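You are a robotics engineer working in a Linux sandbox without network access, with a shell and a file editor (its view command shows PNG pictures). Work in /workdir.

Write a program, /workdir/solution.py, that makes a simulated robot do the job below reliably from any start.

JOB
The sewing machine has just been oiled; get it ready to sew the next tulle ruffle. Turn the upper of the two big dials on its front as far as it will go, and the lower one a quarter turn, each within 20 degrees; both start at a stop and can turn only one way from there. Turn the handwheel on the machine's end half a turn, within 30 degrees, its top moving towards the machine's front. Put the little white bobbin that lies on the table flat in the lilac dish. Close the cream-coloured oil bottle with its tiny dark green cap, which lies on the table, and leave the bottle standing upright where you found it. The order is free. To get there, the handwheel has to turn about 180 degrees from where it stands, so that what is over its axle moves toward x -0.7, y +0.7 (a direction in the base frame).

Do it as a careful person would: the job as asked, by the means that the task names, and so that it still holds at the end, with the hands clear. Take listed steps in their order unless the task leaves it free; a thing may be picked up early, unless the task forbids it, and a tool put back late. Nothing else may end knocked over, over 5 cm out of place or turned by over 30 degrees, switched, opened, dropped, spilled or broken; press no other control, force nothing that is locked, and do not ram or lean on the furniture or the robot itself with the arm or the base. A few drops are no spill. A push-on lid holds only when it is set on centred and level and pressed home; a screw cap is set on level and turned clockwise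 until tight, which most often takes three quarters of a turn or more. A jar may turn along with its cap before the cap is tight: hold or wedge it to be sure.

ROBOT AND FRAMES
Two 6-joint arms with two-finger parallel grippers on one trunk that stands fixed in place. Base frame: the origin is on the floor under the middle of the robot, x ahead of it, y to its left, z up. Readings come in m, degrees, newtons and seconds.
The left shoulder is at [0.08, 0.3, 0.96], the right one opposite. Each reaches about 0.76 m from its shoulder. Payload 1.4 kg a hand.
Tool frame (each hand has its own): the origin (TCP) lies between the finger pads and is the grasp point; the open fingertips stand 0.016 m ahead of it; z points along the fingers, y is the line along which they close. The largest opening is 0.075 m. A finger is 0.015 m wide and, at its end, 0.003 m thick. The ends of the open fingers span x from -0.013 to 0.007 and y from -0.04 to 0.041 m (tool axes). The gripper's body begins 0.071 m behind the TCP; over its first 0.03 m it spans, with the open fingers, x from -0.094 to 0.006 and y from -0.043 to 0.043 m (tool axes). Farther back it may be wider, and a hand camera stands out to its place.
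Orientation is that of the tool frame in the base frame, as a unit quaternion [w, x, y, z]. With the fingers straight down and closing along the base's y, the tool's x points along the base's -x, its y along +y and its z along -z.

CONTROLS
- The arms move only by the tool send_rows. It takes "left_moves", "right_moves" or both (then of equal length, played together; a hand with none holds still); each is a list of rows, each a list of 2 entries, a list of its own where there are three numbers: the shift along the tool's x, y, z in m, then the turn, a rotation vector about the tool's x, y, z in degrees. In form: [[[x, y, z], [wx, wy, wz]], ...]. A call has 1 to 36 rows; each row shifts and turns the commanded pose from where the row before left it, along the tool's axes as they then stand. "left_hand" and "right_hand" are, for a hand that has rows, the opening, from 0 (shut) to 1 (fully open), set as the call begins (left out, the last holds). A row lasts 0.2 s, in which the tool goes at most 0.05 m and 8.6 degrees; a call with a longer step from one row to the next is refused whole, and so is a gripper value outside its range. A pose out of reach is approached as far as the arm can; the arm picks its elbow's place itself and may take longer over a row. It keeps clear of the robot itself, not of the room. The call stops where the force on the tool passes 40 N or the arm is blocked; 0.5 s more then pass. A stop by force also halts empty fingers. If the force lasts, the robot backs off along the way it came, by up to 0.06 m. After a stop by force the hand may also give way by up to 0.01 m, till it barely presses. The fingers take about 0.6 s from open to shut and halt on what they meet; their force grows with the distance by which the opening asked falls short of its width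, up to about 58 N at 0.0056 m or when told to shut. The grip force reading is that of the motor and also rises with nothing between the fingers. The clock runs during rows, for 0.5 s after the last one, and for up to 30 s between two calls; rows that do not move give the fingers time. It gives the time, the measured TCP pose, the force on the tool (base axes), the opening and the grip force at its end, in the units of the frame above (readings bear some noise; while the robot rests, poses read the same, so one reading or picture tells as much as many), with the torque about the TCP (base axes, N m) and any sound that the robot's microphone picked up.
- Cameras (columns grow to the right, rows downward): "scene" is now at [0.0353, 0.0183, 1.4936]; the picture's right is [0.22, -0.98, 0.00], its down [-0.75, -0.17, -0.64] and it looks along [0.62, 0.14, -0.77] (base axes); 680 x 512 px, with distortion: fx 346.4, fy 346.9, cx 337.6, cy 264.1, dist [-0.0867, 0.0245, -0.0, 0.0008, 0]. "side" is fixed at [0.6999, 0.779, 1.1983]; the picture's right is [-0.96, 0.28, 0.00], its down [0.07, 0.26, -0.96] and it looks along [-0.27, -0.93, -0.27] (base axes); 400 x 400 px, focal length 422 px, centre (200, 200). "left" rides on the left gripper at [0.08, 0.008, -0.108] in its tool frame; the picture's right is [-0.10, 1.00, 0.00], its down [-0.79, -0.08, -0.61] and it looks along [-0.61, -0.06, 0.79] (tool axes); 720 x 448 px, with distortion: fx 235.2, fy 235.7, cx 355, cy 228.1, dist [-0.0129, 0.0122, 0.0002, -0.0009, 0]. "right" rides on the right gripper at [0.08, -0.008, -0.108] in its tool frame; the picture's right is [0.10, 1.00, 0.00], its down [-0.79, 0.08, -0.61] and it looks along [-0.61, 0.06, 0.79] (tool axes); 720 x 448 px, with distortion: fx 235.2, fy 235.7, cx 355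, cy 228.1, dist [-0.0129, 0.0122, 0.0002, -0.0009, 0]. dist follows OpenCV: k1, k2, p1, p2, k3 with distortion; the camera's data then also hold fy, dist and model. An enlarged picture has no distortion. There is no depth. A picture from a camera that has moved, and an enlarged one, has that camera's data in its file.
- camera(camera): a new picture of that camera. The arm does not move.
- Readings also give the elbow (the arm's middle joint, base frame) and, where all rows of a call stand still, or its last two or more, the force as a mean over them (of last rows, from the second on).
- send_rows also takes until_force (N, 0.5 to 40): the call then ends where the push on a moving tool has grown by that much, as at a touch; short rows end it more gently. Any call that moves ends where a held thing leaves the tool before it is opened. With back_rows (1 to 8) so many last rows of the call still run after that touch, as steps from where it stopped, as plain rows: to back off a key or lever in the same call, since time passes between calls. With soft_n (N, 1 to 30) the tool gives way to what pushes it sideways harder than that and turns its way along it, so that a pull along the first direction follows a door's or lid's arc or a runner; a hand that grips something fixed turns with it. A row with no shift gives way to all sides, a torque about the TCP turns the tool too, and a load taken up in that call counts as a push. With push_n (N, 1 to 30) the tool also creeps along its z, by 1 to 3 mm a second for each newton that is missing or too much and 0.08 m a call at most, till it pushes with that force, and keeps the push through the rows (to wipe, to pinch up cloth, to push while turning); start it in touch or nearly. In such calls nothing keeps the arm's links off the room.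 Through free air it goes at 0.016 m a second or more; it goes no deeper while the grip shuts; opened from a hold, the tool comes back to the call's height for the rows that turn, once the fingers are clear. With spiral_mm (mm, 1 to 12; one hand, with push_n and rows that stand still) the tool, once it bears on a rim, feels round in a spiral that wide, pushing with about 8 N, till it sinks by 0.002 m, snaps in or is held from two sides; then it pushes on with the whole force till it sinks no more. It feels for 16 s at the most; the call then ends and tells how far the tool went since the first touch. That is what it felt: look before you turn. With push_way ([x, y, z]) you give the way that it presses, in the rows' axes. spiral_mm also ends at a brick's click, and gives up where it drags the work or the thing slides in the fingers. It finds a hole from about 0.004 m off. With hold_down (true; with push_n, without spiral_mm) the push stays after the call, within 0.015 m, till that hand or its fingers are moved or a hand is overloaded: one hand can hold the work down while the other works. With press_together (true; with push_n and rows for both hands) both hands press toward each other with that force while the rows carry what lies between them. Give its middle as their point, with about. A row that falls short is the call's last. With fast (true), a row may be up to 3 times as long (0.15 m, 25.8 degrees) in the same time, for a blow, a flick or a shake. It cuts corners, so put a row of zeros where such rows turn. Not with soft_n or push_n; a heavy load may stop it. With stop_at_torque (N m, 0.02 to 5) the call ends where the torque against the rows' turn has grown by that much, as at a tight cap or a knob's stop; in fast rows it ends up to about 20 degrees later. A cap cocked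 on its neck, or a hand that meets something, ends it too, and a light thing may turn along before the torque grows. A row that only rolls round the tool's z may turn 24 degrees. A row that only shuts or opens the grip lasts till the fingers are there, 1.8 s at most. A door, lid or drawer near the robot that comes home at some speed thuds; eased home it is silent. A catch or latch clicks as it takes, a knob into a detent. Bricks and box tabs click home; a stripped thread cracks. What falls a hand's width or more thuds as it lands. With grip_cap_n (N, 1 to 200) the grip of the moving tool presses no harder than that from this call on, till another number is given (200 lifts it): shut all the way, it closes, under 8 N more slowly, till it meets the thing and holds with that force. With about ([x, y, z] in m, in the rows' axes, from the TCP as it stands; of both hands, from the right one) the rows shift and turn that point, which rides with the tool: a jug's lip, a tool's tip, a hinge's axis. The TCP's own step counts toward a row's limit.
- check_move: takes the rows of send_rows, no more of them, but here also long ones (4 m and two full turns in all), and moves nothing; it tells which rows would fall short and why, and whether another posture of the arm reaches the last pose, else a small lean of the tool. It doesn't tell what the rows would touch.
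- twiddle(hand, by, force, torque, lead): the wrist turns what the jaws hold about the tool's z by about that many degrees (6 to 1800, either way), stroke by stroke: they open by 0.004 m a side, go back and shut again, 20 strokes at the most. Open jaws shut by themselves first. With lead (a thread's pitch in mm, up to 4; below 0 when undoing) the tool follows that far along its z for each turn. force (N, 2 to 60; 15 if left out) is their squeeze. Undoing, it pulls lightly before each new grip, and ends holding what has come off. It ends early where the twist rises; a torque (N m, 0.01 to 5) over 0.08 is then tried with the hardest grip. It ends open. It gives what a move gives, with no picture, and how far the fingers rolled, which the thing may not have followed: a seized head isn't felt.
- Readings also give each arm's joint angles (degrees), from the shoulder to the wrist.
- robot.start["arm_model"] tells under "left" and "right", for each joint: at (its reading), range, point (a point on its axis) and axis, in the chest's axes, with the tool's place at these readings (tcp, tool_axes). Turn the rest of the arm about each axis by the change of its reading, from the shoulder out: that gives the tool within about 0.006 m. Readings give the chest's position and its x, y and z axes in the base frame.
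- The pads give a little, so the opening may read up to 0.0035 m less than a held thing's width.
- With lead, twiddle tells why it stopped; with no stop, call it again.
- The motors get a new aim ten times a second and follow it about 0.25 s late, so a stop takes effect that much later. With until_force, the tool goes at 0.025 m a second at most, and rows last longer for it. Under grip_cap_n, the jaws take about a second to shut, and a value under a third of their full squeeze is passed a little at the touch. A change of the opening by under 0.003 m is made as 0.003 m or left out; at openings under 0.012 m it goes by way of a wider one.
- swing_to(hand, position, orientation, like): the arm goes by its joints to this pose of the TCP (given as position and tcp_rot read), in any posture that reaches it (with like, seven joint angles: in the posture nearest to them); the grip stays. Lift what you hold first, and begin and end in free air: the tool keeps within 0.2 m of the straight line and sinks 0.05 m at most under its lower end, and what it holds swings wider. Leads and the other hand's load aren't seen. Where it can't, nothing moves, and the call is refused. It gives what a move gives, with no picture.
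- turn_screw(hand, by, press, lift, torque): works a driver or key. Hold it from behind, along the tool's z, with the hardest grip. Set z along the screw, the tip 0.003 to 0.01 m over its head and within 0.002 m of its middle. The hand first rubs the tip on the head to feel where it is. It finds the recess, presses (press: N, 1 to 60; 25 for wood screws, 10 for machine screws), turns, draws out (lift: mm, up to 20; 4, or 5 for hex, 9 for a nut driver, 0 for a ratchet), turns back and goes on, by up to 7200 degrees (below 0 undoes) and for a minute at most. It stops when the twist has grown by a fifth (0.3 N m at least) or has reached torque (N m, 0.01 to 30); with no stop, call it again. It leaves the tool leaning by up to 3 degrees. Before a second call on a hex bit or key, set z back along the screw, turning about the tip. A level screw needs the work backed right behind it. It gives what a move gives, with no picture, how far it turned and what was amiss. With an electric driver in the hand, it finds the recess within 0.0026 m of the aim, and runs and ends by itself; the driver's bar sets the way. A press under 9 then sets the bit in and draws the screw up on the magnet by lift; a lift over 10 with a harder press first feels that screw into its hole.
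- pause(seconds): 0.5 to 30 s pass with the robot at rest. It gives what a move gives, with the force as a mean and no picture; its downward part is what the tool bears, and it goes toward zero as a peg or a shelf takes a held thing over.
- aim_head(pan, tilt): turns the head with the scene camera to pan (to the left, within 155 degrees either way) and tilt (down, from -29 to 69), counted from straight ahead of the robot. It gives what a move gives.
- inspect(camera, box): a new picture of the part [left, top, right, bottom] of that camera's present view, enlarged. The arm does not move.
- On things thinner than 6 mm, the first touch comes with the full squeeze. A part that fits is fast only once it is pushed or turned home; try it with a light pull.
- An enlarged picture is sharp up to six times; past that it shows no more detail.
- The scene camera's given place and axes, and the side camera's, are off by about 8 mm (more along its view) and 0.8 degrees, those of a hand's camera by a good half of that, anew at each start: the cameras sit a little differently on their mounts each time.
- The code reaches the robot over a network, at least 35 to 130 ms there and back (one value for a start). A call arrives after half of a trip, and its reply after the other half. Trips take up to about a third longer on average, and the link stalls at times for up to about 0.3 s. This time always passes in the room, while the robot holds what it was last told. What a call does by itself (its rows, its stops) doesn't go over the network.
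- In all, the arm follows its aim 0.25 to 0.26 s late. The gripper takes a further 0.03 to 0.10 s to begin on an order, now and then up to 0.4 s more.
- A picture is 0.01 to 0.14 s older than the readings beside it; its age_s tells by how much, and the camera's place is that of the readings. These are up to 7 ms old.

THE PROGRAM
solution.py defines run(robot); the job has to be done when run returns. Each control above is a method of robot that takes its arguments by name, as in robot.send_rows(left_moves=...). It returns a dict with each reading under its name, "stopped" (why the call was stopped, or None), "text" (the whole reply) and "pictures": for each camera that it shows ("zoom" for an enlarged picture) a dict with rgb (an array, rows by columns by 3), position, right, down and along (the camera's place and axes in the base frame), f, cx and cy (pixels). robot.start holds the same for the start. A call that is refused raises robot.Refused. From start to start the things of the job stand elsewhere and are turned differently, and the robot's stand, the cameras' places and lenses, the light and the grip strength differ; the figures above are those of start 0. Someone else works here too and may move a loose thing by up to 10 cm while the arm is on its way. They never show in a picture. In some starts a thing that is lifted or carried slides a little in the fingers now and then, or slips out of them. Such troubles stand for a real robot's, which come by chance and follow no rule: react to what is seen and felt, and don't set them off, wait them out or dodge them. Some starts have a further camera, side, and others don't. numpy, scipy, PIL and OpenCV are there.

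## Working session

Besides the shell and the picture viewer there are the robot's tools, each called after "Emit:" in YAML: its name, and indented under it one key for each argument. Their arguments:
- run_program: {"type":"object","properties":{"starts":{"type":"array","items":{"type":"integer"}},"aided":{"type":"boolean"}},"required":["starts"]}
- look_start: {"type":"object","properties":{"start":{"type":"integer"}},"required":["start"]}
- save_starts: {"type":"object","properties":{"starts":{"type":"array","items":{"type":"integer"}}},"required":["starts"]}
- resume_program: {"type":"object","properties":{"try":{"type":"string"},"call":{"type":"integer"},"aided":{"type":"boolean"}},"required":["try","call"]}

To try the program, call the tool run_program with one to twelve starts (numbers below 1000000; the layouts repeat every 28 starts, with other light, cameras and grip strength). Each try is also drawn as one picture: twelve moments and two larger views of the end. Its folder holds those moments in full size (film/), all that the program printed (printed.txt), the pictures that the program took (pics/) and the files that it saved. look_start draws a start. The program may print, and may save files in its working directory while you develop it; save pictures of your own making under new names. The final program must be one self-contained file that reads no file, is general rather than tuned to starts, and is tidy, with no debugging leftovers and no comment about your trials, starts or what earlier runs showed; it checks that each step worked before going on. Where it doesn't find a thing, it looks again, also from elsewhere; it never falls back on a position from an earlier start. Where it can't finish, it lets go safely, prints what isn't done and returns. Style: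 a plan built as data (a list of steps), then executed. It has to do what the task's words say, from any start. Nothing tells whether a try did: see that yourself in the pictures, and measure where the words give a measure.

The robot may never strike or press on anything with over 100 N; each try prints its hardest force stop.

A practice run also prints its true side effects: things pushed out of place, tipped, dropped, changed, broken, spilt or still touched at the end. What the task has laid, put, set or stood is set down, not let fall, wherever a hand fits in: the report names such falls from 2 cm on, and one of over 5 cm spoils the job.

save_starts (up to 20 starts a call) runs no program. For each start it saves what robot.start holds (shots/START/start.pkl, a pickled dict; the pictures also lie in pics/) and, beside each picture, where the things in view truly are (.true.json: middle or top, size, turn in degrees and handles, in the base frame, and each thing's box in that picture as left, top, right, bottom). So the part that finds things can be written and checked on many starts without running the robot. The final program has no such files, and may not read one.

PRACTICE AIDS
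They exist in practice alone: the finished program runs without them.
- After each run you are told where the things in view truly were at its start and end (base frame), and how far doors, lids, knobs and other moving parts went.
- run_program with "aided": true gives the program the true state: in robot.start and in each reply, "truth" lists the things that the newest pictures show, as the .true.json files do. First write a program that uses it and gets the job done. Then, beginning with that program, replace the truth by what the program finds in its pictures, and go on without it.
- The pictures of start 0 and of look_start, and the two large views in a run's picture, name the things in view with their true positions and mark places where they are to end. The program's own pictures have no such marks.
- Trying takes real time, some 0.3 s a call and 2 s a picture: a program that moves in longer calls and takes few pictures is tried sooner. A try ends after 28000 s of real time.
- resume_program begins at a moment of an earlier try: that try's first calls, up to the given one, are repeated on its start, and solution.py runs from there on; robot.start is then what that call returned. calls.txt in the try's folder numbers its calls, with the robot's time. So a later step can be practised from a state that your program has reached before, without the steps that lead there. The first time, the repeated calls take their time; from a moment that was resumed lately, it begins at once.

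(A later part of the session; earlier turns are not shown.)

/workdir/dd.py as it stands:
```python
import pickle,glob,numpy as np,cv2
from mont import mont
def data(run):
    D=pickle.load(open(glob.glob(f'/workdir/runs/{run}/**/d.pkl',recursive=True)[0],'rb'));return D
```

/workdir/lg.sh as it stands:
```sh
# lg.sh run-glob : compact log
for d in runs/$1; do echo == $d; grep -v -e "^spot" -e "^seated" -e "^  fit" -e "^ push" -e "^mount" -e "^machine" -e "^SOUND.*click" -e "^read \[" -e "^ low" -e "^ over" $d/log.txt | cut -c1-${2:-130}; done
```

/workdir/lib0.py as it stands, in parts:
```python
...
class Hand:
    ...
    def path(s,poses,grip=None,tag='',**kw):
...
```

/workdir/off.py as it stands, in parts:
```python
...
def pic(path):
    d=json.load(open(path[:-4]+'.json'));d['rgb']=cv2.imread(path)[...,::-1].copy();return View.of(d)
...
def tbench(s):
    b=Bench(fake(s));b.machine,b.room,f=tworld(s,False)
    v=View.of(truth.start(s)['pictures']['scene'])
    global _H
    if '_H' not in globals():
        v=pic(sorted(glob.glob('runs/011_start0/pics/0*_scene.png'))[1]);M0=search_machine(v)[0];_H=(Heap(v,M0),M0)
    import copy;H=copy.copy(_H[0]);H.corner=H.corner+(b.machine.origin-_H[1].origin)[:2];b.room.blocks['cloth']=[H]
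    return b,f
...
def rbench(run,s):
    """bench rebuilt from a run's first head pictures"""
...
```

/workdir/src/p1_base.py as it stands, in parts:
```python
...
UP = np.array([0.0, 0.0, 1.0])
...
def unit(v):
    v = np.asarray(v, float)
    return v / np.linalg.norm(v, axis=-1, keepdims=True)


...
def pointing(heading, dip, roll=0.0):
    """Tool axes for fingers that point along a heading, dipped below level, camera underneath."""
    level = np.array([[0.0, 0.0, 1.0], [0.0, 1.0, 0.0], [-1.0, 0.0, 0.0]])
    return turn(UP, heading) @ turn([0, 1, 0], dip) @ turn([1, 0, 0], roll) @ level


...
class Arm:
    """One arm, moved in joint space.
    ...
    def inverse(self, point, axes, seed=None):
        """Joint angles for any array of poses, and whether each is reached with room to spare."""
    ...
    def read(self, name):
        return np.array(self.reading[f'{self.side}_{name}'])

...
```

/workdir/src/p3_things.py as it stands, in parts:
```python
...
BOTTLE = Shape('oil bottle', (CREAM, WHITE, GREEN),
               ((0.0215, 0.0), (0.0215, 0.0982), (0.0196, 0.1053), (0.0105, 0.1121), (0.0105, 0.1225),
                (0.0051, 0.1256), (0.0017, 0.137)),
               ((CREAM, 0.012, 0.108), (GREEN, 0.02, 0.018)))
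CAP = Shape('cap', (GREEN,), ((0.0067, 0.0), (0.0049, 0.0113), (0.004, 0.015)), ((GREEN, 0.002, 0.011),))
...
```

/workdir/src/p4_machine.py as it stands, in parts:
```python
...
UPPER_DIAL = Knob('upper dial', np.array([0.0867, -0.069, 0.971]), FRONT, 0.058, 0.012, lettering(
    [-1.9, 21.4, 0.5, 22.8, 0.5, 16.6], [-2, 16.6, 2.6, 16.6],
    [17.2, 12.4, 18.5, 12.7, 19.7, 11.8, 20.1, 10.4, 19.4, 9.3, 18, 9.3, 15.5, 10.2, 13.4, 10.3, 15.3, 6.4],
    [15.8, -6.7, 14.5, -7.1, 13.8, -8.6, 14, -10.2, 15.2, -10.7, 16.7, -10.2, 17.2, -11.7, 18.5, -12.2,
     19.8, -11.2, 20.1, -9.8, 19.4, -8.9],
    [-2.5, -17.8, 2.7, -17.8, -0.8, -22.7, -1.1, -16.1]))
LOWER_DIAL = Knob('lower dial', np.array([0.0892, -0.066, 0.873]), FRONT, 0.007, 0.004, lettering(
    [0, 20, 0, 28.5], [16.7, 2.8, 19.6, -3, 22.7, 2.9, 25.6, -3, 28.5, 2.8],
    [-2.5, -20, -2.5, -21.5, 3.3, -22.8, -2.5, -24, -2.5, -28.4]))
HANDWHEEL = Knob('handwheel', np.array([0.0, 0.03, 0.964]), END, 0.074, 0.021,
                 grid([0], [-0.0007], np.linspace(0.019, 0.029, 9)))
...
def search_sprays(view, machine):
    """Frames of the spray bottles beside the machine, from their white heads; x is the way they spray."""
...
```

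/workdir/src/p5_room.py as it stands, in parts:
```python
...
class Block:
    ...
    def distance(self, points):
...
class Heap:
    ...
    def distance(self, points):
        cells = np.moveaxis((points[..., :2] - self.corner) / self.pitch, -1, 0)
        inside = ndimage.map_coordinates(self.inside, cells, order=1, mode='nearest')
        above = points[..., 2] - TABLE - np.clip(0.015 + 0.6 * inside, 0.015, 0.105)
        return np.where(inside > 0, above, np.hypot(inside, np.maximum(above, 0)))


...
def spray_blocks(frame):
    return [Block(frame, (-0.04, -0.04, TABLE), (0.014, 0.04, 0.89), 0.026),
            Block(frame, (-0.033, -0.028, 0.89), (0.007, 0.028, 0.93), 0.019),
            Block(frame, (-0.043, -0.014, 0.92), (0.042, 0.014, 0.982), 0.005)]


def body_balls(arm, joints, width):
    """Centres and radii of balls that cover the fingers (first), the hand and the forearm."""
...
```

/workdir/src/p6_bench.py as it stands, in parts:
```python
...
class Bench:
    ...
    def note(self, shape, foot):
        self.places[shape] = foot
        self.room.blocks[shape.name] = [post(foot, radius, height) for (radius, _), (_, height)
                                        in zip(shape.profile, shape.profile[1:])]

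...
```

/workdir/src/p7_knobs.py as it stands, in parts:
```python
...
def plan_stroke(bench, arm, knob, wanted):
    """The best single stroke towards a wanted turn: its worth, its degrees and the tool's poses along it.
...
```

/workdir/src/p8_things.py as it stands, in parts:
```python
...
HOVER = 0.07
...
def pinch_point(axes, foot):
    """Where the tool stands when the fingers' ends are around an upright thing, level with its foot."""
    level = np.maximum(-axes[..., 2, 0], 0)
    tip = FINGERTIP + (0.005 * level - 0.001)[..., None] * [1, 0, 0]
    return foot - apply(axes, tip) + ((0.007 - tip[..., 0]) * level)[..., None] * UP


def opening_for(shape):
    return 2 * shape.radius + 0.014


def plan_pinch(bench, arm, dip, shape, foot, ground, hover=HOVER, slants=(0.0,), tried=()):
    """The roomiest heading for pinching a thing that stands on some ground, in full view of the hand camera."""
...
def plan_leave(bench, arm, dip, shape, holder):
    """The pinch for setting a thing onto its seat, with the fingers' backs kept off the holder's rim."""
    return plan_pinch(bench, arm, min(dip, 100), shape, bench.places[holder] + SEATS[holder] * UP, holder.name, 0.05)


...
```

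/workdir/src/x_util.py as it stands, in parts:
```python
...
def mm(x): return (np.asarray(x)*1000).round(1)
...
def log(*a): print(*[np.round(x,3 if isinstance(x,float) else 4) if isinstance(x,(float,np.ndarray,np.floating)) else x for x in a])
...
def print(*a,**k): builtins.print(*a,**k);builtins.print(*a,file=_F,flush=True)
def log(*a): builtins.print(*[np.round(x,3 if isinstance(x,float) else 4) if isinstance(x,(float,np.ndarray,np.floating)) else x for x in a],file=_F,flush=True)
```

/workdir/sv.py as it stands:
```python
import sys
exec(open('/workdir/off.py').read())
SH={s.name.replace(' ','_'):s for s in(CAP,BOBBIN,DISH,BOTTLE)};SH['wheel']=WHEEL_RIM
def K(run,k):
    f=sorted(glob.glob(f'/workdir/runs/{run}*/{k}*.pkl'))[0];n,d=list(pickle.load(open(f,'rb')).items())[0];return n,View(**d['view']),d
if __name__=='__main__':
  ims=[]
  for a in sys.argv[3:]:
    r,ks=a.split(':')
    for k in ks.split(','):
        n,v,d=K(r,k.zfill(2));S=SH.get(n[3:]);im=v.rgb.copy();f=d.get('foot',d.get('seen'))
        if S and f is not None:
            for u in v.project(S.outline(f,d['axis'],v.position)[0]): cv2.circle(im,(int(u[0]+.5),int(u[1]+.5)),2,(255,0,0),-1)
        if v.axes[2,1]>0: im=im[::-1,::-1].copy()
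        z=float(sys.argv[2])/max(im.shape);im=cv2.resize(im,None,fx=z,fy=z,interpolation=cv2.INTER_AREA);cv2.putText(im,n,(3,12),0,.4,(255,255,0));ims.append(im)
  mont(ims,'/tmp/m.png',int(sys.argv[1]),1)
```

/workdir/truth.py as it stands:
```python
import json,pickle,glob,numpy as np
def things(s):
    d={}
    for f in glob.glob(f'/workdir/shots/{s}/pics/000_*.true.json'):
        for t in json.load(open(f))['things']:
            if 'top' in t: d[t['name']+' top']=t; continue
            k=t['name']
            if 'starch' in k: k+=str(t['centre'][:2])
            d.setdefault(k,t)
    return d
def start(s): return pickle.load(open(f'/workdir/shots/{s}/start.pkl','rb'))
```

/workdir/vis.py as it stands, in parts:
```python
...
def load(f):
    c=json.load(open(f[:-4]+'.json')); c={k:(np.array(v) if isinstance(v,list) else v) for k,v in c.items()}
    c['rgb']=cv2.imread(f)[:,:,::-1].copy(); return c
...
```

View /tmp/m.png

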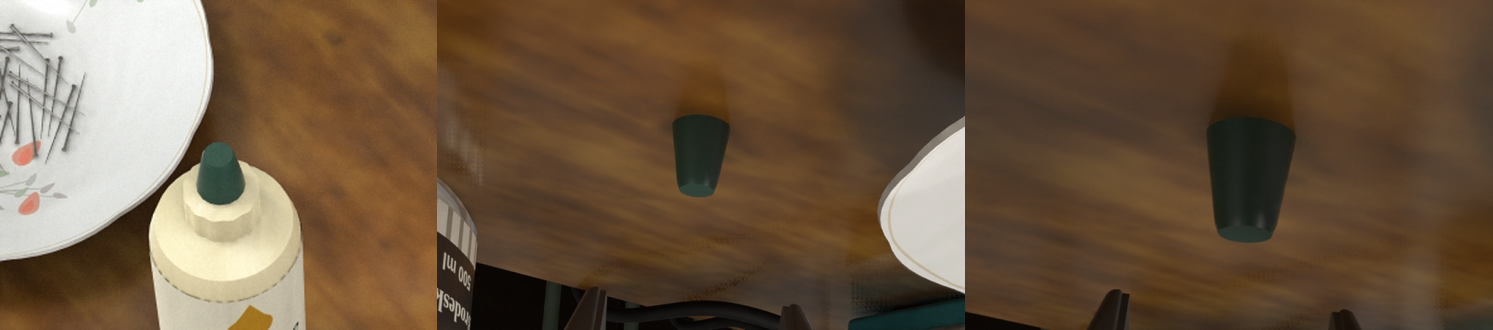

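Emit:
run_program:
  starts: [160]

```text
start 160: the program ran to its end; ended at 781 s after 468 calls; force stops 0; side effects: none; picture: runs/035_start160/film.png
truly, at the start (base frame, m): stitch length dial middle [0.772, 0.103, 0.971], turned to 0.0 degrees (shut 0.0, open 180.0); stitch pattern dial middle [0.77, 0.101, 0.873], turned to 0.0 degrees (shut 0.0, open 180.0); handwheel middle [0.769, -0.012, 0.964], turned to 0.0 degrees (shut 0.0, open 360.0); wound bobbin middle [0.378, 0.107, 0.756], turned -14.0 degrees; lilac dish top [0.465, 0.077, 0.754], turned 121.0 degrees; machine oil bottle middle [0.402, 0.001, 0.818], turned -67.0 degrees; starch spray bottle middle [0.627, -0.172, 0.865], turned 173.0 degrees; lilac dish middle [0.465, 0.077, 0.761], turned 121.0 degrees; starch spray trigger middle [0.63, -0.15, 0.94], turned to -0.0 degrees (shut 0.0, open 22.0); gathered tulle ruffle middle [0.681, 0.338, 0.78], its own corners [[0.586, 0.308, 0.751], [0.715, 0.427, 0.786], [0.722, 0.435, 0.812], [0.605, 0.328, 0.816]], 44% lying open; starch spray bottle middle [0.709, -0.169, 0.865], turned 177.0 degrees; sewing machine plug middle [0.272, 0.06, 0.668], turned -45.0 degrees; starch spray trigger middle [0.71, -0.148, 0.94], turned to -0.0 degrees (shut 0.0, open 22.0); oil bottle cap middle [0.665, -0.085, 0.757], turned -135.0 degrees; flowered saucer middle [0.639, 0.029, 0.764], turned -135.0 degrees; power switch middle [0.746, 0.027, 0.861], turned to 14.0 degrees (shut -14.0, open 14.0)
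truly, at the end (base frame, m): stitch length dial middle [0.773, 0.103, 0.971], turned to 180.0 degrees (shut 0.0, open 180.0); stitch pattern dial middle [0.77, 0.101, 0.873], turned to 90.0 degrees (shut 0.0, open 180.0); handwheel middle [0.769, -0.012, 0.964], turned to 187.6 degrees (shut 0.0, open 360.0); wound bobbin middle [0.464, 0.078, 0.76], turned -23.0 degrees; lilac dish top [0.465, 0.077, 0.754], turned 121.0 degrees; machine oil bottle middle [0.402, 0.001, 0.818], turned -67.0 degrees; starch spray trigger middle [0.63, -0.15, 0.94], turned to -0.0 degrees (shut 0.0, open 22.0); starch spray bottle middle [0.627, -0.172, 0.865], turned 173.0 degrees; starch spray trigger middle [0.71, -0.148, 0.94], turned to -0.0 degrees (shut 0.0, open 22.0); starch spray bottle middle [0.709, -0.169, 0.865], turned 177.0 degrees
truly, parts that move: stitch length dial turns from 0 (shut) to 180 (open) degrees: 0 at the start, 0 to 180 on the way, 180 at the end; stitch pattern dial turns from 0 (shut) to 180 (open) degrees: 0 at the start, 0 to 90.7 on the way, 90 at the end; handwheel turns from 0 (shut) to 360 (open) degrees: 0 at the start, -15.4 to 199.1 on the way, 187.6 at the end; starch spray trigger turns from 0 (shut) to 22 (open) degrees: -0 at the start, -0 to -0 on the way, -0 at the end; starch spray trigger turns from 0 (shut) to 22 (open) degrees: -0 at the start, -0 to -0 on the way, -0 at the end; power switch turns from -14 (shut) to 14 (open) degrees: 14 at the start, 14 to 14 on the way, 14 at the end; starch spray trigger turns from 0 (shut) to 22 (open) degrees: -0 at the start, -0 to -0 on the way, -0 at the end; bobbin winder slides from 0 (shut) to 8 (open) mm: 0 at the start, 0 to 0 on the way, 0 at the end
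close the oil bottle: the right arm cannot reach [ 0.664 -0.08   0.765]
close the oil bottle: the right arm cannot reach [ 0.664 -0.08   0.765]
close the oil bottle: the cap is not where it was
close the oil bottle: the right arm was stopped (stopped in row 8 (right hand): the arm was blocked; the commanded pose is now the measured one)
close the oil bottle: the cap is not in the fingers
close the oil bottle: the right arm cannot reach [ 0.667 -0.079  0.765]
Not done: close the oil bottle.
```

```bash
cd /workdir && sh lg.sh 035_start160 150 | sed -n '1,6p;/handwheel/,$p' | awk '!s[$0]++' | cut -c1-170; grep "fit cap" runs/035_start160/log.txt
```

```text
== runs/035_start160
register left [ 0.4  0.3  0.1  1.1  1.4 -5. ] [ 9.5 -2.  -0.3]
register right [ 0.  -0.3 -0.3 -3.   0.5  2.7] [-15.1   0.8  -7.1]
panel [0.85 1.   1.  ] [-6.7  2.2  0.1] [-0.2 -0.4  0. ] [ 0.4  0.3  0.1  1.1  1.4 -5. ] [ 9.5 -2.  -0.3]
panel [0.85 1.   1.  ] [0.2 0.4 0.3] [ 0.1  0.1 -0.1] [ 0.3  0.2  0.1  0.7  1.2 -4.8] [ 1.5  0.1 -1.5]
upper dial left 200.0 100.0 [-0. -0. -1.] [ 0.  0. -1.]
read handwheel 2.0 0.8457 04_read
wheel [-1.8 -1.8 -4. ] 0.683 05_wheel
handwheel right 112.5 25.0 [-0.766  -0.     -0.6428] [-0.766  -0.     -0.6428]
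wheel [ 3.1 -3.3  0.1] 0.738 06_wheel
 in [  0.1 -11.2   1.6] [-1.7 -0.5  2.1]
 grip 0.072 [2.6 3.  0. ] [-1.3  0.8  0.2]
 turned 25.0 10.725 0.038 [ 30.9   4.6 -14.5] [-3.4 -0.3  0.3]
 text None time_s: 218.1 left_position: [0.2925, 0.5708, 1.111] left_tcp_rot: [0.661, -0.321, 0.622, 0.27] left_wrist_force: [0.8, 0.2, 0.2] left_wris
wheel [6.3 4.9 3.8] 0.736 07_wheel
read handwheel 347.0 0.8405 08_read
wheel [-1.8  0.8  1. ] 0.522 09_wheel
handwheel left 117.5 30.0 [ 0.766   0.     -0.6428] [ 0.766  -0.     -0.6428]
wheel [ 0.8 -7.9  1.7] 0.595 10_wheel
 in [ 1.3 -0.1 -0.5] [-13.2   4.8  -0.5]
 grip 0.074 [ 1.2  0.  -0.5] [-6.9  2.7  0.3]
 turned 30.0 30.207 0.074 [ 1.   2.9 -2.3] [-25.7  11.5   4. ]
 text None time_s: 264.8 left_position: [0.7493, -0.0061, 0.9755] left_tcp_rot: [-0.449, 0.49, -0.414, 0.622] left_wrist_force: [-25.7, 11.5, 4.0] lef
wheel [-1.8  2.7 -1.4] 0.554 11_wheel
 in [ 0.3 -1.2 -2.1] [-10.1   4.1  -0.3]
 grip 0.074 [ 0.3 -0.8 -1.9] [-1.9 -1.4  1.5]
 turned 30.0 30.245 0.073 [ 1.6  0.4 -3.4] [-7.3  3.  -0.1]
 text None time_s: 288.0 left_position: [0.747, -0.0094, 0.9764] left_tcp_rot: [-0.453, 0.488, -0.413, 0.621] left_wrist_force: [-7.3, 3.0, -0.1] left
wheel [ 2.  -3.4  1.8] 0.538 12_wheel
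 in [ 2.3 -0.2 -1.8] [-9.2  3.8 -0.4]
 grip 0.074 [ 2.2  0.3 -1.6] [-10.1   4.2   0.5]
 turned 30.0 29.814 0.073 [ 2.7  3.1 -3.5] [-22.8  10.1   4.3]
 text None time_s: 310.7 left_position: [0.7483, -0.0071, 0.9758] left_tcp_rot: [-0.448, 0.489, -0.418, 0.621] left_wrist_force: [-22.8, 10.1, 4.3] le
wheel [-1.7  4.  -1.1] 0.536 13_wheel
 in [ 0.4 -0.3 -1. ] [-9.7  4.6 -0.7]
 grip 0.074 [ 0.4  0.1 -0.8] [-5.2  1.9  0.2]
 turned 30.0 29.035 0.073 [ 1.5  0.9 -2.1] [-8.4  3.3  1.4]
 text None time_s: 334.0 left_position: [0.7478, -0.0098, 0.9769] left_tcp_rot: [-0.452, 0.487, -0.423, 0.616] left_wrist_force: [-8.4, 3.3, 1.4] left
wheel [-0.1 -0.8 -0.2] 0.538 14_wheel
 in [ 0.6 -0.9 -1.2] [-5.1  1.2  0.8]
 grip 0.074 [ 0.6 -0.2 -1.2] [-5.9  1.7 -0.5]
 turned 30.0 30.948 0.074 [ 1.4  1.4 -3.7] [-17.8   7.4   0.9]
 text None time_s: 356.6 left_position: [0.7469, -0.0091, 0.9759] left_tcp_rot: [-0.451, 0.486, -0.41, 0.626] left_wrist_force: [-17.8, 7.4, 0.9] left
wheel [-0.3 -0.3 -0.3] 0.539 15_wheel
 in [ 0.4 -1.3 -2. ] [-8.9  4.3  0.1]
 grip 0.073 [ 0.9 -0.5 -1.7] [-8.5  3.2  0.8]
 turned 30.0 29.904 0.073 [ 1.5  0.8 -4. ] [-14.9   7.    2.2]
 text None time_s: 382.9 left_position: [0.7471, -0.0091, 0.9762] left_tcp_rot: [-0.452, 0.489, -0.416, 0.62] left_wrist_force: [-14.9, 7.0, 2.2] left
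handwheel left 102.5 15.0 [ 0.766   0.     -0.6428] [ 0.766   0.     -0.6428]
wheel [ 0.8 -0.5 -0.8] 0.519 16_wheel
 in [-0.1 -1.7 -1.4] [-10.2   4.3   0. ]
 grip 0.074 [-0.  -1.2 -0.9] [-6.9  2.   1.5]
 turned 15.0 13.707 0.074 [ 0.2 -0.2 -2.1] [-8.3  2.   2.2]
 text None time_s: 404.9 left_position: [0.7505, -0.0081, 0.9786] left_tcp_rot: [-0.456, 0.501, -0.517, 0.523] left_wrist_force: [-8.3, 2.0, 2.2] left
wheel [5.2 4.1 3.3] 0.716 17_wheel
read handwheel 197.0 0.8723 18_read
wheel [-2.   1.1  1. ] 0.577 19_wheel
handwheel left 102.5 -15.0 [ 0.766   0.     -0.6428] [ 0.766  -0.     -0.6428]
wheel [ 1.6 -7.5 -0.7] 0.557 20_wheel
 in [-0.  -0.8 -1.1] [-7.7  2.8  0.1]
 grip 0.074 [ 0.  -0.8 -0.8] [-10.6   4.8   1.9]
 turned -15.0 -14.153 0.074 [ 2.5 -2.2 -1.2] [-6.1  2.5 -0.7]
 text None time_s: 451.8 left_position: [0.7523, -0.0101, 0.981] left_tcp_rot: [0.447, -0.495, 0.597, -0.446] left_wrist_force: [-6.1, 2.5, -0.7] left
wheel [4.  2.8 2.2] 0.738 21_wheel
read handwheel 185.0 0.8821 22_read
carry bobbin left 90 0.027 [-0.9397  0.342  -0.    ] [0.   0.   0.07]
 settled [ 1.1 -0.5 -0.6] [-0.5  0.3  2.3]
 held [-3.9  0.  17.7] [-3.7  0.1 18.2] 0.02 0.629 31_bobbin
 held [-3.7  0.1 18.2] [-3.6  0.3 18.9] 0.02 0.551 33_bobbin
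 down [0.7 1.4 3.6] [-0.7 -0.5  1.8] 
carry cap right 45 -0.0 [-0.6964  0.1228 -0.7071] [-0.0487  0.0086  0.0495]
close the oil bottle: the right arm cannot reach [ 0.664 -0.08   0.765]
carry cap right 45 0.003 [-0.6964  0.1228 -0.7071] [-0.0487  0.0086  0.0495]
carry cap right 45 0.002 [-0.6964  0.1228 -0.7071] [-0.0487  0.0086  0.0495]
 settled [0.7 0.2 1.1] [ 0.4 -0.3  0. ]
close the oil bottle: the cap is not where it was
close the oil bottle: the right arm was stopped (stopped in row 8 (right hand): the arm was blocked; the commanded pose is now the measured one)
wheel [4.9 3.5 2.8] 0.74 56_wheel
read handwheel 186.0 0.887 57_read
 settled [0.3 1.3 1.6] [3.1 1.2 0.2]
close the oil bottle: the cap is not in the fingers
close the oil bottle: the right arm cannot reach [ 0.667 -0.079  0.765]
Not done: close the oil bottle.
  fit cap [ 4.8 -2.2 -4.2] 0.87 41_cap
  fit cap [4.5 2.7 0.6] 0.871 42_cap
  fit cap [ 4.7 -2.1 -4.2] 0.866 47_cap
  fit cap [4.1 2.5 1. ] 0.836 48_cap
  fit cap [ 4.6 -1.9 -4.2] 0.872 53_cap
  fit cap [3.6 1.7 0.9] 0.851 54_cap
  fit cap [-9.5 -6.8  7.1] 0.172 55_cap
  fit cap [ 4.7 -2.2 -4.2] 0.875 64_cap
  fit cap [3.7 2.3 0.8] 0.857 65_cap
  fit cap [14.4  6.5  0.2] 0.615 66_cap
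  fit cap [ 4.8 -2.3 -4.1] 0.88 71_cap
  fit cap [5.3 3.2 0.4] 0.872 72_cap
```

```bash
cd /workdir && cat t40.py; python - <<'E'
import pickle,numpy as np
np.set_printoptions(precision=1,suppress=True,linewidth=200)
L=pickle.load(open('runs/035_start160/log.pkl','rb'))
import truth
print(np.array(truth.start(20)['arm_model']['right']['range']).T)
R=[(i,l) for i,l in enumerate(L) if l[0]=='right']
for i,(s,a0,m0,aims,m1,f) in R[4:22]+R[26:40]:
    print(i,len(aims),'aim',aims[-1],'lag',aims[-1]-m1,f)
E
```

```text
exec(open('off.py').read())
import sys
run=sys.argv[1];s=int(sys.argv[2])
L=pickle.load(open(f'runs/{run}/log.pkl','rb'));b=Bench(fake(s));A=dict(left=b.arms[0],right=b.arms[1])
for i,(side,a0,m0,aims,m1,F) in enumerate(L):
    if int(sys.argv[3])<=i<=int(sys.argv[4]):
        a=A[side];p,R=a.forward(m1);pa,Ra=a.forward(aims[-1])
        print(i,side,len(aims),'p',p.round(3),'lag',mm((pa-p)@R),'m',m1.round(0),'aim-m',(aims[-1]-m1).round(1),'F',F)
[[-148.  -88.    0.    2.  -88.    2. -118.]
 [ 173.  118.    0.  175.   88.  178.  118.]]
49 5 aim [-10.2 -35.2 145.6 -17.1  89.3  -2.9] lag [-0.   0.  -0.2 -0.1 -0.  -0.2] [-0.7  0.1  0.6]
50 14 aim [24.1 49.5 57.   7.7 98.2  0.5] lag [ 0.1  0.3  0.5 -0.4  0.2  0.3] [-7.3 -3.4 -2.1]
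51 5 aim [24.1 49.5 57.   7.7 98.2  0.5] lag [ 0.1  0.3  0.5 -0.5  0.2  0.3] [-6.3 -2.2 -1.9]
52 4 aim [24.  46.5 54.3  8.1 98.   0.2] lag [ 0.  -0.7 -1.1  0.3 -0.   0. ] [-1.2 -0.1 -2.4]
53 17 aim [ 26.7  64.2  56.3 -14.8 119.8 101.7] lag [ 0.1  1.  -0.  -0.1  0.3  0.7] [-1.  -1.1  1.9]
54 6 aim [ 26.3  68.1  48.4 -11.1 119.6 101.7] lag [-0.1  0.2  0.7 -0.1 -0.   0.4] [-8.3 -3.7  0.9]
55 3 aim [ 26.8  67.3  49.  -10.8 120.4 101.7] lag [ 0.2 -0.4  0.8  0.1  0.6  0.3] [-0.4 -0.2  0.4]
56 3 aim [ 26.5  67.3  49.1 -10.7 120.4 101.7] lag [ 0.1 -0.3  0.5  0.3  0.4  0.3] [11.1  5.  -0.9]
57 3 aim [ 26.7  68.1  48.4 -11.2 119.6 101.7] lag [ 0.1  0.3 -0.1 -0.4 -0.1  0.2] [-1.3 -1.   2.3]
58 17 aim [ 25.1  79.7  26.1  -0.5 118.1 101.1] lag [-0.3 -1.3  2.3 -2.2 -0.2 -0.2] [-1.7 -0.5  2.1]
59 5 aim [ 25.1  79.7  26.1  -0.5 118.1 101.1] lag [-0.2 -0.   0.   1.9  0.1 -0.2] [-1.3  0.8  0.2]
60 10 aim [ 25.2  89.1  24.4 -31.8 118.1  74.4] lag [ -2.4  10.6 -11.5 -11.2   0.4 -16.2] [-3.4 -0.3  0.3]
61 5 aim [ 27.   78.8  34.7 -21.7 118.7  90.9] lag [-0.7  0.2 -0.3  0.3  0.2  0.2] [-6.7 -1.4  0.5]
62 9 aim [ 29.6  66.4  59.4 -34.5 120.5  90.5] lag [ 0.3 -1.  -1.1 -0.5  0.5 -0.2] [ 0.3 -0.8 -2.5]
63 5 aim [ 31.7  48.6  72.1 -26.8 122.4  90.8] lag [ 0.3 -0.7 -0.2  0.4  0.5  0.1] [ 9.3  5.6 -0.9]
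64 16 aim [-10.1 -35.1 145.6 -16.9  89.4  -2.8] lag [-0.2 -0.4  0.2  1.  -0.1 -0.2] [ 4.6 -0.8  3. ]
184 5 aim [-10.1 -35.1 145.6 -16.9  89.4  -2.8] lag [-0.1 -0.2 -0.1  0.5 -0.2 -0. ] [ 0.1 -0.4  0.2]
185 13 aim [ 32.2  41.1  77.1  29.2 118.   30. ] lag [ 0.2  0.6  0.1 -0.3  0.4  0.2] [-4.8 -3.8 -0.6]
190 3 aim [ 23.5  78.2  31.4  32.4 111.5  22.7] lag [ 0.1 -0.4 -0.3 -0.1  0.3 -0. ] [ 8.9  4.2 -1.2]
191 3 aim [ 23.2  77.9  30.9  32.7 111.7  22.7] lag [-0.  -0.9  0.  -0.2  0.3 -0. ] [14.   5.5 -3.3]
192 3 aim [ 23.5  77.8  30.5  32.6 111.7  22.7] lag [ 0.1 -0.4 -1.3  0.3  0.2 -0. ] [ 0.4 -0.3 -1.4]
193 4 aim [ 25.7  74.9  32.5  31.9 111.5  22.7] lag [ 0.1 -0.1 -0.2 -0.3  0.1 -0.1] [-4.4 -3.8  0.5]
194 7 aim [ 31.7  36.7  79.3  28.6 117.   29.7] lag [ 0.1 -0.9 -1.   0.9  0.4  0. ] [ 1.5  0.3 -2.7]
195 12 aim [-10.2 -35.2 145.6 -17.1  89.3  -2.9] lag [-0.  -0.3  0.6 -0.2 -0.3 -0.2] [4.  1.7 0.7]
196 5 aim [-10.2 -35.2 145.6 -17.1  89.3  -2.9] lag [ 0.  -0.3  0.5 -0.2 -0.2 -0.3] [2.9 0.5 1.1]
197 12 aim [ 32.2  39.5  70.7  37.2 118.   30. ] lag [ 0.   0.4 -0.2  0.2  0.3  0.2] [-4.  -3.3  0.8]
198 6 aim [ 26.8  59.5  60.7  24.9 114.5  25.2] lag [-0.2  0.3  0.5 -1.  -0.3 -0.3] [-5.3 -2.5  0.9]
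199 13 aim [ 23.7  76.7  33.8  33.8 112.6  22.6] lag [-0.1  1.  -1.1  1.2 -0.1 -0.3] [-2.5 -0.7  1.4]
200 3 aim [ 23.2  77.6  32.7  31.6 111.5  22.7] lag [-0.1  0.6 -0.6  0.4 -0.3 -0.1] [ 7.6  3.8 -1. ]
201 3 aim [ 23.5  78.   33.   31.2 111.3  22.7] lag [ 0.   0.9 -0.5  0.1 -0.3  0. ] [-3.5 -1.9  0.3]
202 3 aim [ 23.2  78.2  33.2  30.8 111.2  22.7] lag [-0.1  1.6 -1.5  0.7 -0.3 -0.1] [-5.2 -2.7  1.8]
203 3 aim [ 23.2  78.5  33.3  30.6 111.1  22.7] lag [-0.1  1.  -0.4  0.  -0.5 -0.1] [-2.  -0.3  0.4]
```

```bash
cd /workdir && cat > t50.py <<'E'
exec(open('off.py').read())
b=rbench('035_start160',160);A=b.arms[1]
A.offset=np.array([0,-.3,-.3,-3,.5,2.7]);A.shift=np.array([-15.1,.8,-7.1])/1000
print([ (f.origin.round(3),np.degrees(np.arctan2(f.axes[1,0],f.axes[0,0])).round()) for f in b.sprays], b.machine.origin, {k.name:v for k,v in b.places.items()})
print([l for l in open('runs/035_start160/log.txt') if l.startswith('spot cap')][:1])
foot=np.array([.664,-.083,.75])
H=np.arange(-20,21,5)
print('    ',H)
for dip in (35,38,40,42,45,50):
  for roll in (0,):
    axes=np.array([pointing(h,dip,roll) for h in H]);p=pinch_point(axes,foot+.002*UP);j,ok=A.inverse(p,axes)
    per={}
    c,r=body_balls(A,j,opening_for(CAP))
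    for n,bl in b.room.blocks.items():
        d=np.min([x.distance(c) for x in bl],0)-r
        if n=='table': d=d[:,16:]
        per[n]=d.min(1)
    print(dip,roll,'elbow',(j[:,2]-A.offset[2]).round(0),'table',mm(per['table'][0]),'sprays',mm(per['sprays']).round(),'saucer',mm(per['saucer']).round())
print(A.pivots,A.tcp,A.mount.position)
E
python t50.py
```

```text
[(array([ 0.707, -0.164,  0.   ]), np.float64(90.0)), (array([ 0.63 , -0.162,  0.   ]), np.float64(70.0))] [0.7766 0.     0.    ] {'saucer': array([0.6395, 0.0306, 0.75  ]), 'dish': array([0.4669, 0.0779, 0.75  ]), 'oil bottle': array([0.4059, 0.0022, 0.75  ])}
['spot cap [ 0.6645 -0.0821  0.75  ] 0.752 0.813 40_cap\n']
     [-20 -15 -10  -5   0   5  10  15  20]
35 0 elbow [47. 54. 60. 64. 67. 69. 70. 71. 71.] table -7.3 sprays [28. 24. 21. 18. 14.  9.  4. -2. -9.] saucer [ 2.  4.  7. 10. 13. 16. 19. 22. 22.]
38 0 elbow [41. 49. 54. 59. 62. 64. 66. 67. 67.] table 0.8 sprays [26. 24. 21. 18. 14.  9.  4. -2. -9.] saucer [ 4.  6.  8. 10. 13. 17. 19. 22. 22.]
40 0 elbow [35. 44. 50. 55. 58. 60. 62. 63. 63.] table 6.2 sprays [24. 23. 22. 18. 14. 10.  4. -2. -8.] saucer [ 6.  7.  9. 11. 14. 17. 19. 21. 22.]
42 0 elbow [26. 38. 45. 50. 54. 56. 58. 59. 59.] table 11.6 sprays [ 23.  22.  21.  18.  14.  10.   4.  -3. -11.] saucer [ 7.  8. 10. 12. 14. 17. 19. 21. 22.]
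45 0 elbow [ 8. 24. 36. 42. 46. 49. 51. 52. 52.] table 18.4 sprays [ 21.  21.  21.  18.  15.   9.   2.  -7. -16.] saucer [10. 10. 11. 13. 15. 17. 19. 21. 22.]
50 0 elbow [27. 28.  6. 14. 24. 30. 34. 35. 36.] table 29.7 sprays [ 10.  14.  17.  18.  14.   8.  -0.  -8. -16.] saucer [17. 16. 15. 14. 15. 17. 19. 21. 22.]
[[ 0.0601 -0.3     0.919 ]
 [ 0.0801 -0.3001  0.9599]
 [ 0.1992 -0.3006  1.1955]
 [ 0.4412 -0.3016  1.1241]
 [ 0.4797 -0.3018  1.0496]
 [ 0.4398 -0.3016  1.0148]] [ 0.3941 -0.3015  0.8844] [ 0.0797 -0.0095 -0.1083]
```

```bash
cd /workdir && cat > t51.py <<'E'
exec(open('off.py').read())
b=rbench('035_start160',160);A=b.arms[1]
A.offset=np.array([0,-.3,-.3,-3,.5,2.7]);A.shift=np.array([-15.1,.8,-7.1])/1000
foot=np.array([.6645,-.0821,.75]);b.note(CAP,foot)
hd=lambda p:np.degrees(np.arctan2(p.axes[1,2],p.axes[0,2])).round()
P=sorted(glob.glob('runs/035_start160/pics/*_scene.png'))
for pth in P[2::3]:
  b.sprays=search_sprays(pic(pth),b.machine);b.room.blocks['sprays']=[x for fr in b.sprays for x in spray_blocks(fr)]
  print([ (f.origin[:2].round(3),float(np.degrees(np.arctan2(f.axes[1,0],f.axes[0,0])).round())) for f in b.sprays])
  for dip in (40,42,45):
    t=plan_pinch(b,A,dip,CAP,foot,'table',slants=(0,.5,1));l=plan_leave(b,A,dip,CAP,BOTTLE)
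    print('  ',dip,'take',hd(t),round(t.worth,4),t.back.round(3),'leave',hd(l),round(l.worth,4))
for h in (-10,-5,0,5):
  axes=pointing(h,45)
  for sl in (0,.5,1):
    back=HOVER*unit((1-sl)*UP-sl*axes[:,2]);p=pinch_point(axes,foot+.002*UP)+np.linspace(0,1,4)[:,None]*back;j,ok=A.inverse(p,axes)
    c,r=body_balls(A,j,opening_for(CAP));o={}
    for n,bl in b.room.blocks.items():
        d=np.min([x.distance(c) for x in bl],0)-r
        if n in('table','cap'): d=d[:,16:]
        if d.min()<.02:o[n]=(float(mm(d.min())),int(d.min(0).argmin()))
    print(h,sl,(j[:,2]-A.offset[2]).round(0),o)
E
python t51.py
```

```text
[(array([ 0.707, -0.164]), 90.0), (array([ 0.63 , -0.162]), 70.0)]
   40 take -10.0 0.0044 [-0.029  0.005  0.063] leave 40.0 0.025
   42 take -10.0 0.0059 [-0.051  0.009  0.047] leave 40.0 0.025
   45 take -10.0 0.002 [-0.049  0.009  0.049] leave 40.0 0.025
[(array([ 0.707, -0.164]), 90.0), (array([ 0.625, -0.165]), 90.0)]
   40 take -15.0 0.0043 [-0.029  0.008  0.063] leave 40.0 0.025
   42 take -10.0 0.0044 [-0.051  0.009  0.047] leave 40.0 0.025
   45 take -10.0 -0.0014 [-0.049  0.009  0.049] leave 40.0 0.025
[(array([ 0.707, -0.164]), 90.0), (array([ 0.629, -0.164]), 70.0)]
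   40 take -10.0 0.0044 [-0.029  0.005  0.063] leave 40.0 0.025
   42 take -10.0 0.0059 [-0.051  0.009  0.047] leave 40.0 0.025
   45 take -10.0 0.0027 [-0.049  0.009  0.049] leave 40.0 0.025
[(array([ 0.707, -0.164]), 90.0), (array([ 0.625, -0.165]), 90.0)]
   40 take -15.0 0.0043 [-0.029  0.008  0.063] leave 40.0 0.025
   42 take -10.0 0.0044 [-0.051  0.009  0.047] leave 40.0 0.025
   45 take -10.0 -0.0014 [-0.049  0.009  0.049] leave 40.0 0.025
[(array([ 0.707, -0.164]), 90.0), (array([ 0.63 , -0.162]), 70.0)]
   40 take -10.0 0.0044 [-0.029  0.005  0.063] leave 40.0 0.025
   42 take -10.0 0.0059 [-0.051  0.009  0.047] leave 40.0 0.025
   45 take -10.0 0.002 [-0.049  0.009  0.049] leave 40.0 0.025
[(array([ 0.707, -0.164]), 90.0), (array([ 0.625, -0.165]), 90.0)]
   40 take -15.0 0.0043 [-0.029  0.008  0.063] leave 40.0 0.025
   42 take -10.0 0.0044 [-0.051  0.009  0.047] leave 40.0 0.025
   45 take -10.0 -0.0014 [-0.049  0.009  0.049] leave 40.0 0.025
[(array([ 0.707, -0.164]), 90.0), (array([ 0.625, -0.165]), 90.0)]
   40 take -15.0 0.0043 [-0.029  0.008  0.063] leave 40.0 0.025
   42 take -10.0 0.0044 [-0.051  0.009  0.047] leave 40.0 0.025
   45 take -10.0 -0.0014 [-0.049  0.009  0.049] leave 40.0 0.025
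-10 0 [35. 33. 29. 20.] {'table': (19.6, 20), 'sprays': (0.8, 28), 'saucer': (10.7, 11)}
-10 0.5 [35. 41. 45. 48.] {'table': (19.6, 20), 'sprays': (0.9, 28), 'saucer': (10.7, 11)}
-10 1 [35. 47. 55. 61.] {'table': (19.6, 20), 'sprays': (4.0, 28), 'saucer': (10.7, 11)}
-5 0 [41. 40. 37. 33.] {'table': (19.6, 20), 'sprays': (-1.7, 26), 'saucer': (12.5, 7)}
-5 0.5 [41. 47. 51. 54.] {'table': (19.6, 20), 'sprays': (-2.2, 28), 'saucer': (12.5, 7)}
-5 1 [41. 52. 60. 66.] {'table': (19.6, 20), 'sprays': (-0.5, 28), 'saucer': (12.5, 7)}
0 0 [46. 44. 42. 39.] {'table': (19.6, 20), 'sprays': (-5.2, 26), 'saucer': (14.1, 7)}
0 0.5 [46. 51. 55. 58.] {'table': (19.6, 20), 'sprays': (-5.2, 28), 'saucer': (14.1, 7)}
0 1 [46. 56. 63. 70.] {'table': (19.6, 20), 'sprays': (-4.7, 28), 'saucer': (14.1, 7)}
5 0 [49. 48. 46. 43.] {'table': (19.6, 20), 'sprays': (-8.4, 26), 'saucer': (16.0, 7)}
5 0.5 [49. 54. 58. 61.] {'table': (19.6, 20), 'sprays': (-8.6, 28), 'saucer': (16.0, 7)}
5 1 [49. 58. 66. 72.] {'table': (19.6, 20), 'sprays': (-8.5, 28), 'saucer': (16.0, 7)}
```

```bash
cd /workdir && python t40.py 035_start160 20 204 236 | cut -c1-190; ls runs/035_start160 | grep -v pkl; python sv.py 4 330 035:54,55,65,66
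```

```text
204 right 3 p [ 0.666 -0.087  0.775] lag [5.2 0.3 2.5] m [ 23.  77.  34.  30. 112.  23.] aim-m [ 0.   0.9 -1.   0.9 -0.3 -0.1] F [-2.1 -0.5  0.5]
205 right 3 p [ 0.667 -0.088  0.775] lag [ 2.2 -1.4  0.9] m [ 23.  78.  32.  32. 111.  23.] aim-m [-0.   0.1  0.2  0.2  0.1 -0. ] F [-0.2  0.   0.9]
206 right 3 p [ 0.667 -0.086  0.777] lag [-6.   0.8 -4.7] m [ 23.  79.  30.  33. 112.  23.] aim-m [ 0.1 -1.2  1.1 -0.7  0.3 -0.1] F [ 6.9  2.2 -1.4]
207 right 3 p [ 0.664 -0.062  0.8  ] lag [-2.4  2.4 -3. ] m [ 26.  76.  31.  33. 111.  23.] aim-m [ 0.2  0.  -0.8  0.6  0.1  0.2] F [-9.9 -5.3  0.8]
208 right 7 p [ 0.539 -0.072  0.897] lag [-6.5  2.2 -7.2] m [ 31.  38.  80.  28. 116.  29.] aim-m [ 0.3 -0.4 -1.4  1.5  0.5  0.6] F [-2.8 -3.6 -2.9]
209 right 12 p [ 0.414 -0.363  1.089] lag [ 0.3 -0.8 -3.5] m [-10. -34. 145. -18.  90.  -3.] aim-m [-0.4 -1.   0.5  0.4 -0.6 -0.3] F [2.5 0.1 1.1]
210 right 5 p [ 0.414 -0.363  1.088] lag [-0.8 -0.7 -3.5] m [-10. -34. 145. -18.  90.  -3.] aim-m [-0.3 -1.1  0.4  0.4 -0.4 -0.3] F [2.3 0.1 1.3]
211 right 12 p [ 0.541 -0.069  0.922] lag [1.5 2.1 0.5] m [ 32.  39.  72.  36. 117.  29.] aim-m [ 0.4  0.9 -1.3  1.2  0.6  0.7] F [-4.9 -3.4 -0.2]
212 right 6 p [ 0.608 -0.08   0.811] lag [-0.5 -0.3  3.9] m [ 27.  59.  61.  26. 115.  26.] aim-m [-0.3  0.5 -0.2 -0.7 -0.5 -0.5] F [-7.5 -2.8  1.8]
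213 right 13 p [ 0.66  -0.088  0.788] lag [ 8.8 -1.8  6.2] m [ 24.  76.  34.  34. 113.  23.] aim-m [-0.2  1.  -0.1  0.2 -0.4 -0.1] F [3.6 3.  1.3]
214 right 3 p [ 0.663 -0.09   0.775] lag [ 1.6 -0.3  2.7] m [ 23.  77.  34.  32. 112.  23.] aim-m [-0.1  0.7 -0.8  0.3 -0.2 -0.1] F [ 6.5  4.1 -1.1]
215 right 3 p [ 0.666 -0.088  0.776] lag [-0.5  1.3  1.9] m [ 23.  77.  34.  31. 112.  23.] aim-m [-0.   0.6 -0.8 -0.1 -0.2  0.1] F [-2.3 -0.7  0.8]
216 right 14 p [ 0.664 -0.088  0.751] lag [-4.3  0.2 -3.9] m [ 24.  86.  21.  38. 113.  23.] aim-m [ 0.1 -0.9  0.7 -0.1  0.3 -0.1] F [ 5.   2.6 -2.1]
217 right 3 p [ 0.664 -0.088  0.76 ] lag [-8.8  1.2 -5. ] m [ 24.  86.  20.  39. 113.  22.] aim-m [ 0.1 -1.2  1.  -0.9  0.6 -0.2] F [ 5.2  2.6 -2.3]
218 right 3 p [ 0.671 -0.089  0.768] lag [-0.8 -0.9 -1.1] m [ 23.  85.  20.  38. 113.  22.] aim-m [-0.  -0.7  1.  -0.3  0.1  0. ] F [ 4.6  1.8 -2.5]
219 right 3 p [ 0.666 -0.088  0.762] lag [3.  1.8 0.6] m [ 24.  85.  21.  38. 113.  22.] aim-m [ 0.2 -0.2  0.8 -0.4 -0.2  0.2] F [ 5.   2.  -2.3]
220 right 3 p [ 0.665 -0.088  0.759] lag [3.  1.1 1.6] m [ 24.  85.  21.  38. 113.  22.] aim-m [ 0.  -0.1  0.9 -0.6 -0.3  0.2] F [ 0.4 -0.3  0. ]
221 right 8 p [ 0.539 -0.069  0.894] lag [2.1 3.3 4.3] m [ 32.  38.  80.  28. 118.  30.] aim-m [ 0.3  2.5 -3.8  3.2  0.5  0.2] F [-2.  -1.9 -3. ]
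222 right 12 p [ 0.411 -0.363  1.089] lag [ 0.6 -0.7 -0.6] m [-10. -35. 145. -16.  90.  -2.] aim-m [-0.2 -0.2  0.6 -0.8 -0.3 -0.5] F [3.1 0.8 1.6]
223 right 5 p [ 0.411 -0.363  1.088] lag [-1.  -0.4 -0.3] m [-10. -35. 145. -16.  90.  -2.] aim-m [-0.2 -0.2  0.4 -0.7 -0.4 -0.5] F [0.8 0.5 0. ]
224 right 12 p [ 0.541 -0.068  0.925] lag [2.9 1.6 3.1] m [ 32.  39.  71.  37. 117.  30.] aim-m [ 0.2  0.8 -0.4  0.1  0.5  0.4] F [-1.3 -0.7 -0.3]
225 right 6 p [ 0.609 -0.081  0.813] lag [2.1 1.2 4. ] m [ 27.  59.  61.  26. 115.  25.] aim-m [-0.   0.5  0.  -0.8 -0.2 -0.2] F [-6.9 -3.3  1. ]
226 right 13 p [ 0.659 -0.089  0.786] lag [ 6.8 -0.9  5.5] m [ 24.  75.  35.  33. 113.  23.] aim-m [-0.1  1.2 -0.8  0.5 -0.4 -0.2] F [-0.5 -0.2  1.1]
227 right 3 p [ 0.668 -0.089  0.784] lag [ 2.  -0.3  3.3] m [ 23.  77.  33.  32. 112.  23.] aim-m [-0.1  0.5 -0.1 -0.4 -0.3 -0.1] F [-14.1  -5.9   1.5]
228 right 3 p [ 0.664 -0.087  0.776] lag [4.5 1.7 4.1] m [ 23.  76.  36.  30. 112.  23.] aim-m [ 0.1  1.7 -2.4  1.2 -0.1 -0. ] F [-5.4 -2.7  1.4]
229 right 3 p [ 0.666 -0.088  0.775] lag [ 4.8 -0.2  5.7] m [ 23.  77.  34.  31. 111.  23.] aim-m [-0.1  1.1 -0.7 -0.2 -0.2  0.1] F [-4.1 -1.   0.9]
230 right 3 p [ 0.666 -0.087  0.775] lag [4.6 1.4 3.4] m [ 23.  77.  34.  31. 112.  23.] aim-m [ 0.1  1.1 -1.1  0.4 -0.   0. ] F [-1.3 -0.4  1.3]
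231 right 3 p [ 0.665 -0.088  0.774] lag [1.5 0.4 2.2] m [ 23.  77.  35.  30. 112.  23.] aim-m [ 0.1  1.4 -2.4  1.4  0.2  0. ] F [-2.9 -0.9  0.9]
232 right 3 p [ 0.665 -0.087  0.774] lag [ 3.  -0.   2.4] m [ 23.  77.  35.  30. 112.  23.] aim-m [ 0.1  1.3 -2.   1.3  0.3  0.1] F [-2.5 -0.6  1.6]
233 right 3 p [ 0.666 -0.089  0.774] lag [ 0.8 -1.3  1.9] m [ 23.  77.  34.  31. 112.  23.] aim-m [-0.2  0.8 -1.4  0.9 -0.1  0. ] F [-1.6 -1.6 -0.8]
234 right 3 p [ 0.666 -0.087  0.777] lag [0.7 0.6 0.7] m [ 24.  78.  33.  31. 112.  23.] aim-m [ 0.1  0.4 -0.6  0.3  0.1 -0. ] F [0.1 0.  0. ]
235 right 15 p [ 0.656 -0.091  0.737] lag [-18.3   3.6 -10.5] m [ 24.  89.  18.  41. 112.  23.] aim-m [ 0.2 -2.6  2.1 -2.1  0.3 -0.2] F [ 5.   2.4 -3.5]
236 right 3 p [ 0.667 -0.087  0.757] lag [ 5.9 -1.5  1.3] m [ 24.  86.  20.  38. 113.  23.] aim-m [ 0.1  0.5 -0.4  0.9  0.4 -0.2] F [-2.  -0.2  2.3]
calls.txt
film
film.png
log.txt
pics
printed.txt
solution.py
```

View /tmp/m.png

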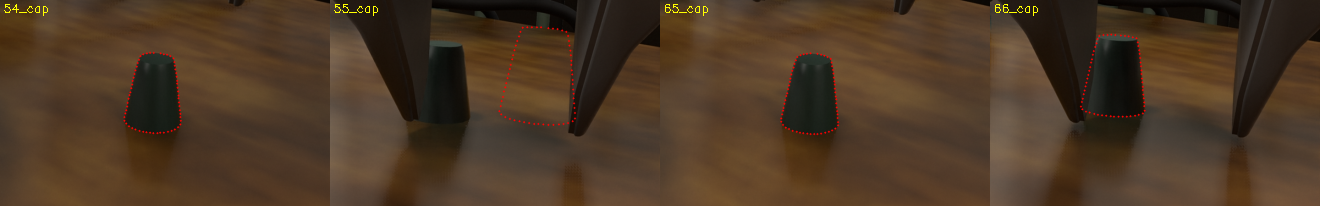

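```bash
cd /workdir && python - <<'E'
import pickle,numpy as np,glob
np.set_printoptions(precision=0,suppress=True,linewidth=200)
for f in sorted(glob.glob('runs/0[23]*/log.pkl')):
    L=pickle.load(open(f,'rb'));o=''
    for side in('left','right'):
        e=np.array([l[4][2] for l in L if l[0]==side]);o+=f' {side} min {e.min():.0f} n<40 {(e<40).sum()}'
    s=int(f.split('start')[1].split('/')[0]);print(f[5:17],s%28,o)
E
cat > t52.py <<'E'
exec(open('off.py').read())
import sys
LOW=float(sys.argv[1])
def allowed(self, joints, slack=0.0):
    low = np.maximum(self.limits[:, 0] + 3, [-180, -180, LOW, -180, 14, -180])
    high = np.minimum(self.limits[:, 1] - 3, [180, 180, 165, 180, 166, 180])
    motors = joints - self.offset
    return np.all((motors >= low - slack) & (motors <= high + slack), -1)
Arm.allowed=allowed
for s in map(int,sys.argv[2:]):
    b,f=tbench(s)
    for dx in (0,-.015,-.03):
        o=f'{s} {b.machine.origin[:2].round(2)} dx {dx}: '
        for A in b.arms: A.shift=np.array([dx,0,-.005])
        for knob,deg in ((UPPER_DIAL,194),(LOWER_DIAL,90),(HANDWHEEL,180)):
            o+=' | '+' '.join(f'{plan_stroke(b,A,knob,deg)[1]:.0f}' for A in b.arms)
        print(o,flush=True)
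E
python - <<'E'
import sys;sys.path.insert(0,'/workdir');import truth,collections
d=collections.defaultdict(list)
for s in range(28): d[tuple(round(x,2) for x in truth.things(s)['handwheel']['centre'][:2])].append(s)
print(dict(d))
E
python t52.py 30 20; python t52.py 40 20
```

```text
{(0.77, -0.01): [0, 2, 3, 4, 6, 16, 19, 20, 23, 24, 25], (0.63, 0.13): [1, 14], (0.66, 0.02): [5, 8, 9, 10, 11, 13, 17, 18, 22], (0.63, 0.06): [7, 12, 15, 21], (0.59, 0.02): [26, 27]}
20 [ 0.78 -0.  ] dx 0:  | 100 -5 | 90 -5 | 30 45
20 [ 0.78 -0.  ] dx -0.015:  | 100 -5 | 90 -5 | -5 25
20 [ 0.78 -0.  ] dx -0.03:  | 70 -5 | -5 -5 | -5 -5
20 [ 0.78 -0.  ] dx 0:  | 100 -5 | 90 -5 | 10 40
20 [ 0.78 -0.  ] dx -0.015:  | 80 -5 | 10 -5 | -5 15
20 [ 0.78 -0.  ] dx -0.03:  | 55 -5 | -5 -5 | -5 -5Traceback (most recent call last):
  File "<stdin>", line 6, in <module>
    return umr_minimum(a, axis, None, out, keepdims, initial, where)
ValueError: zero-size array to reduction operation minimum which has no identity
```

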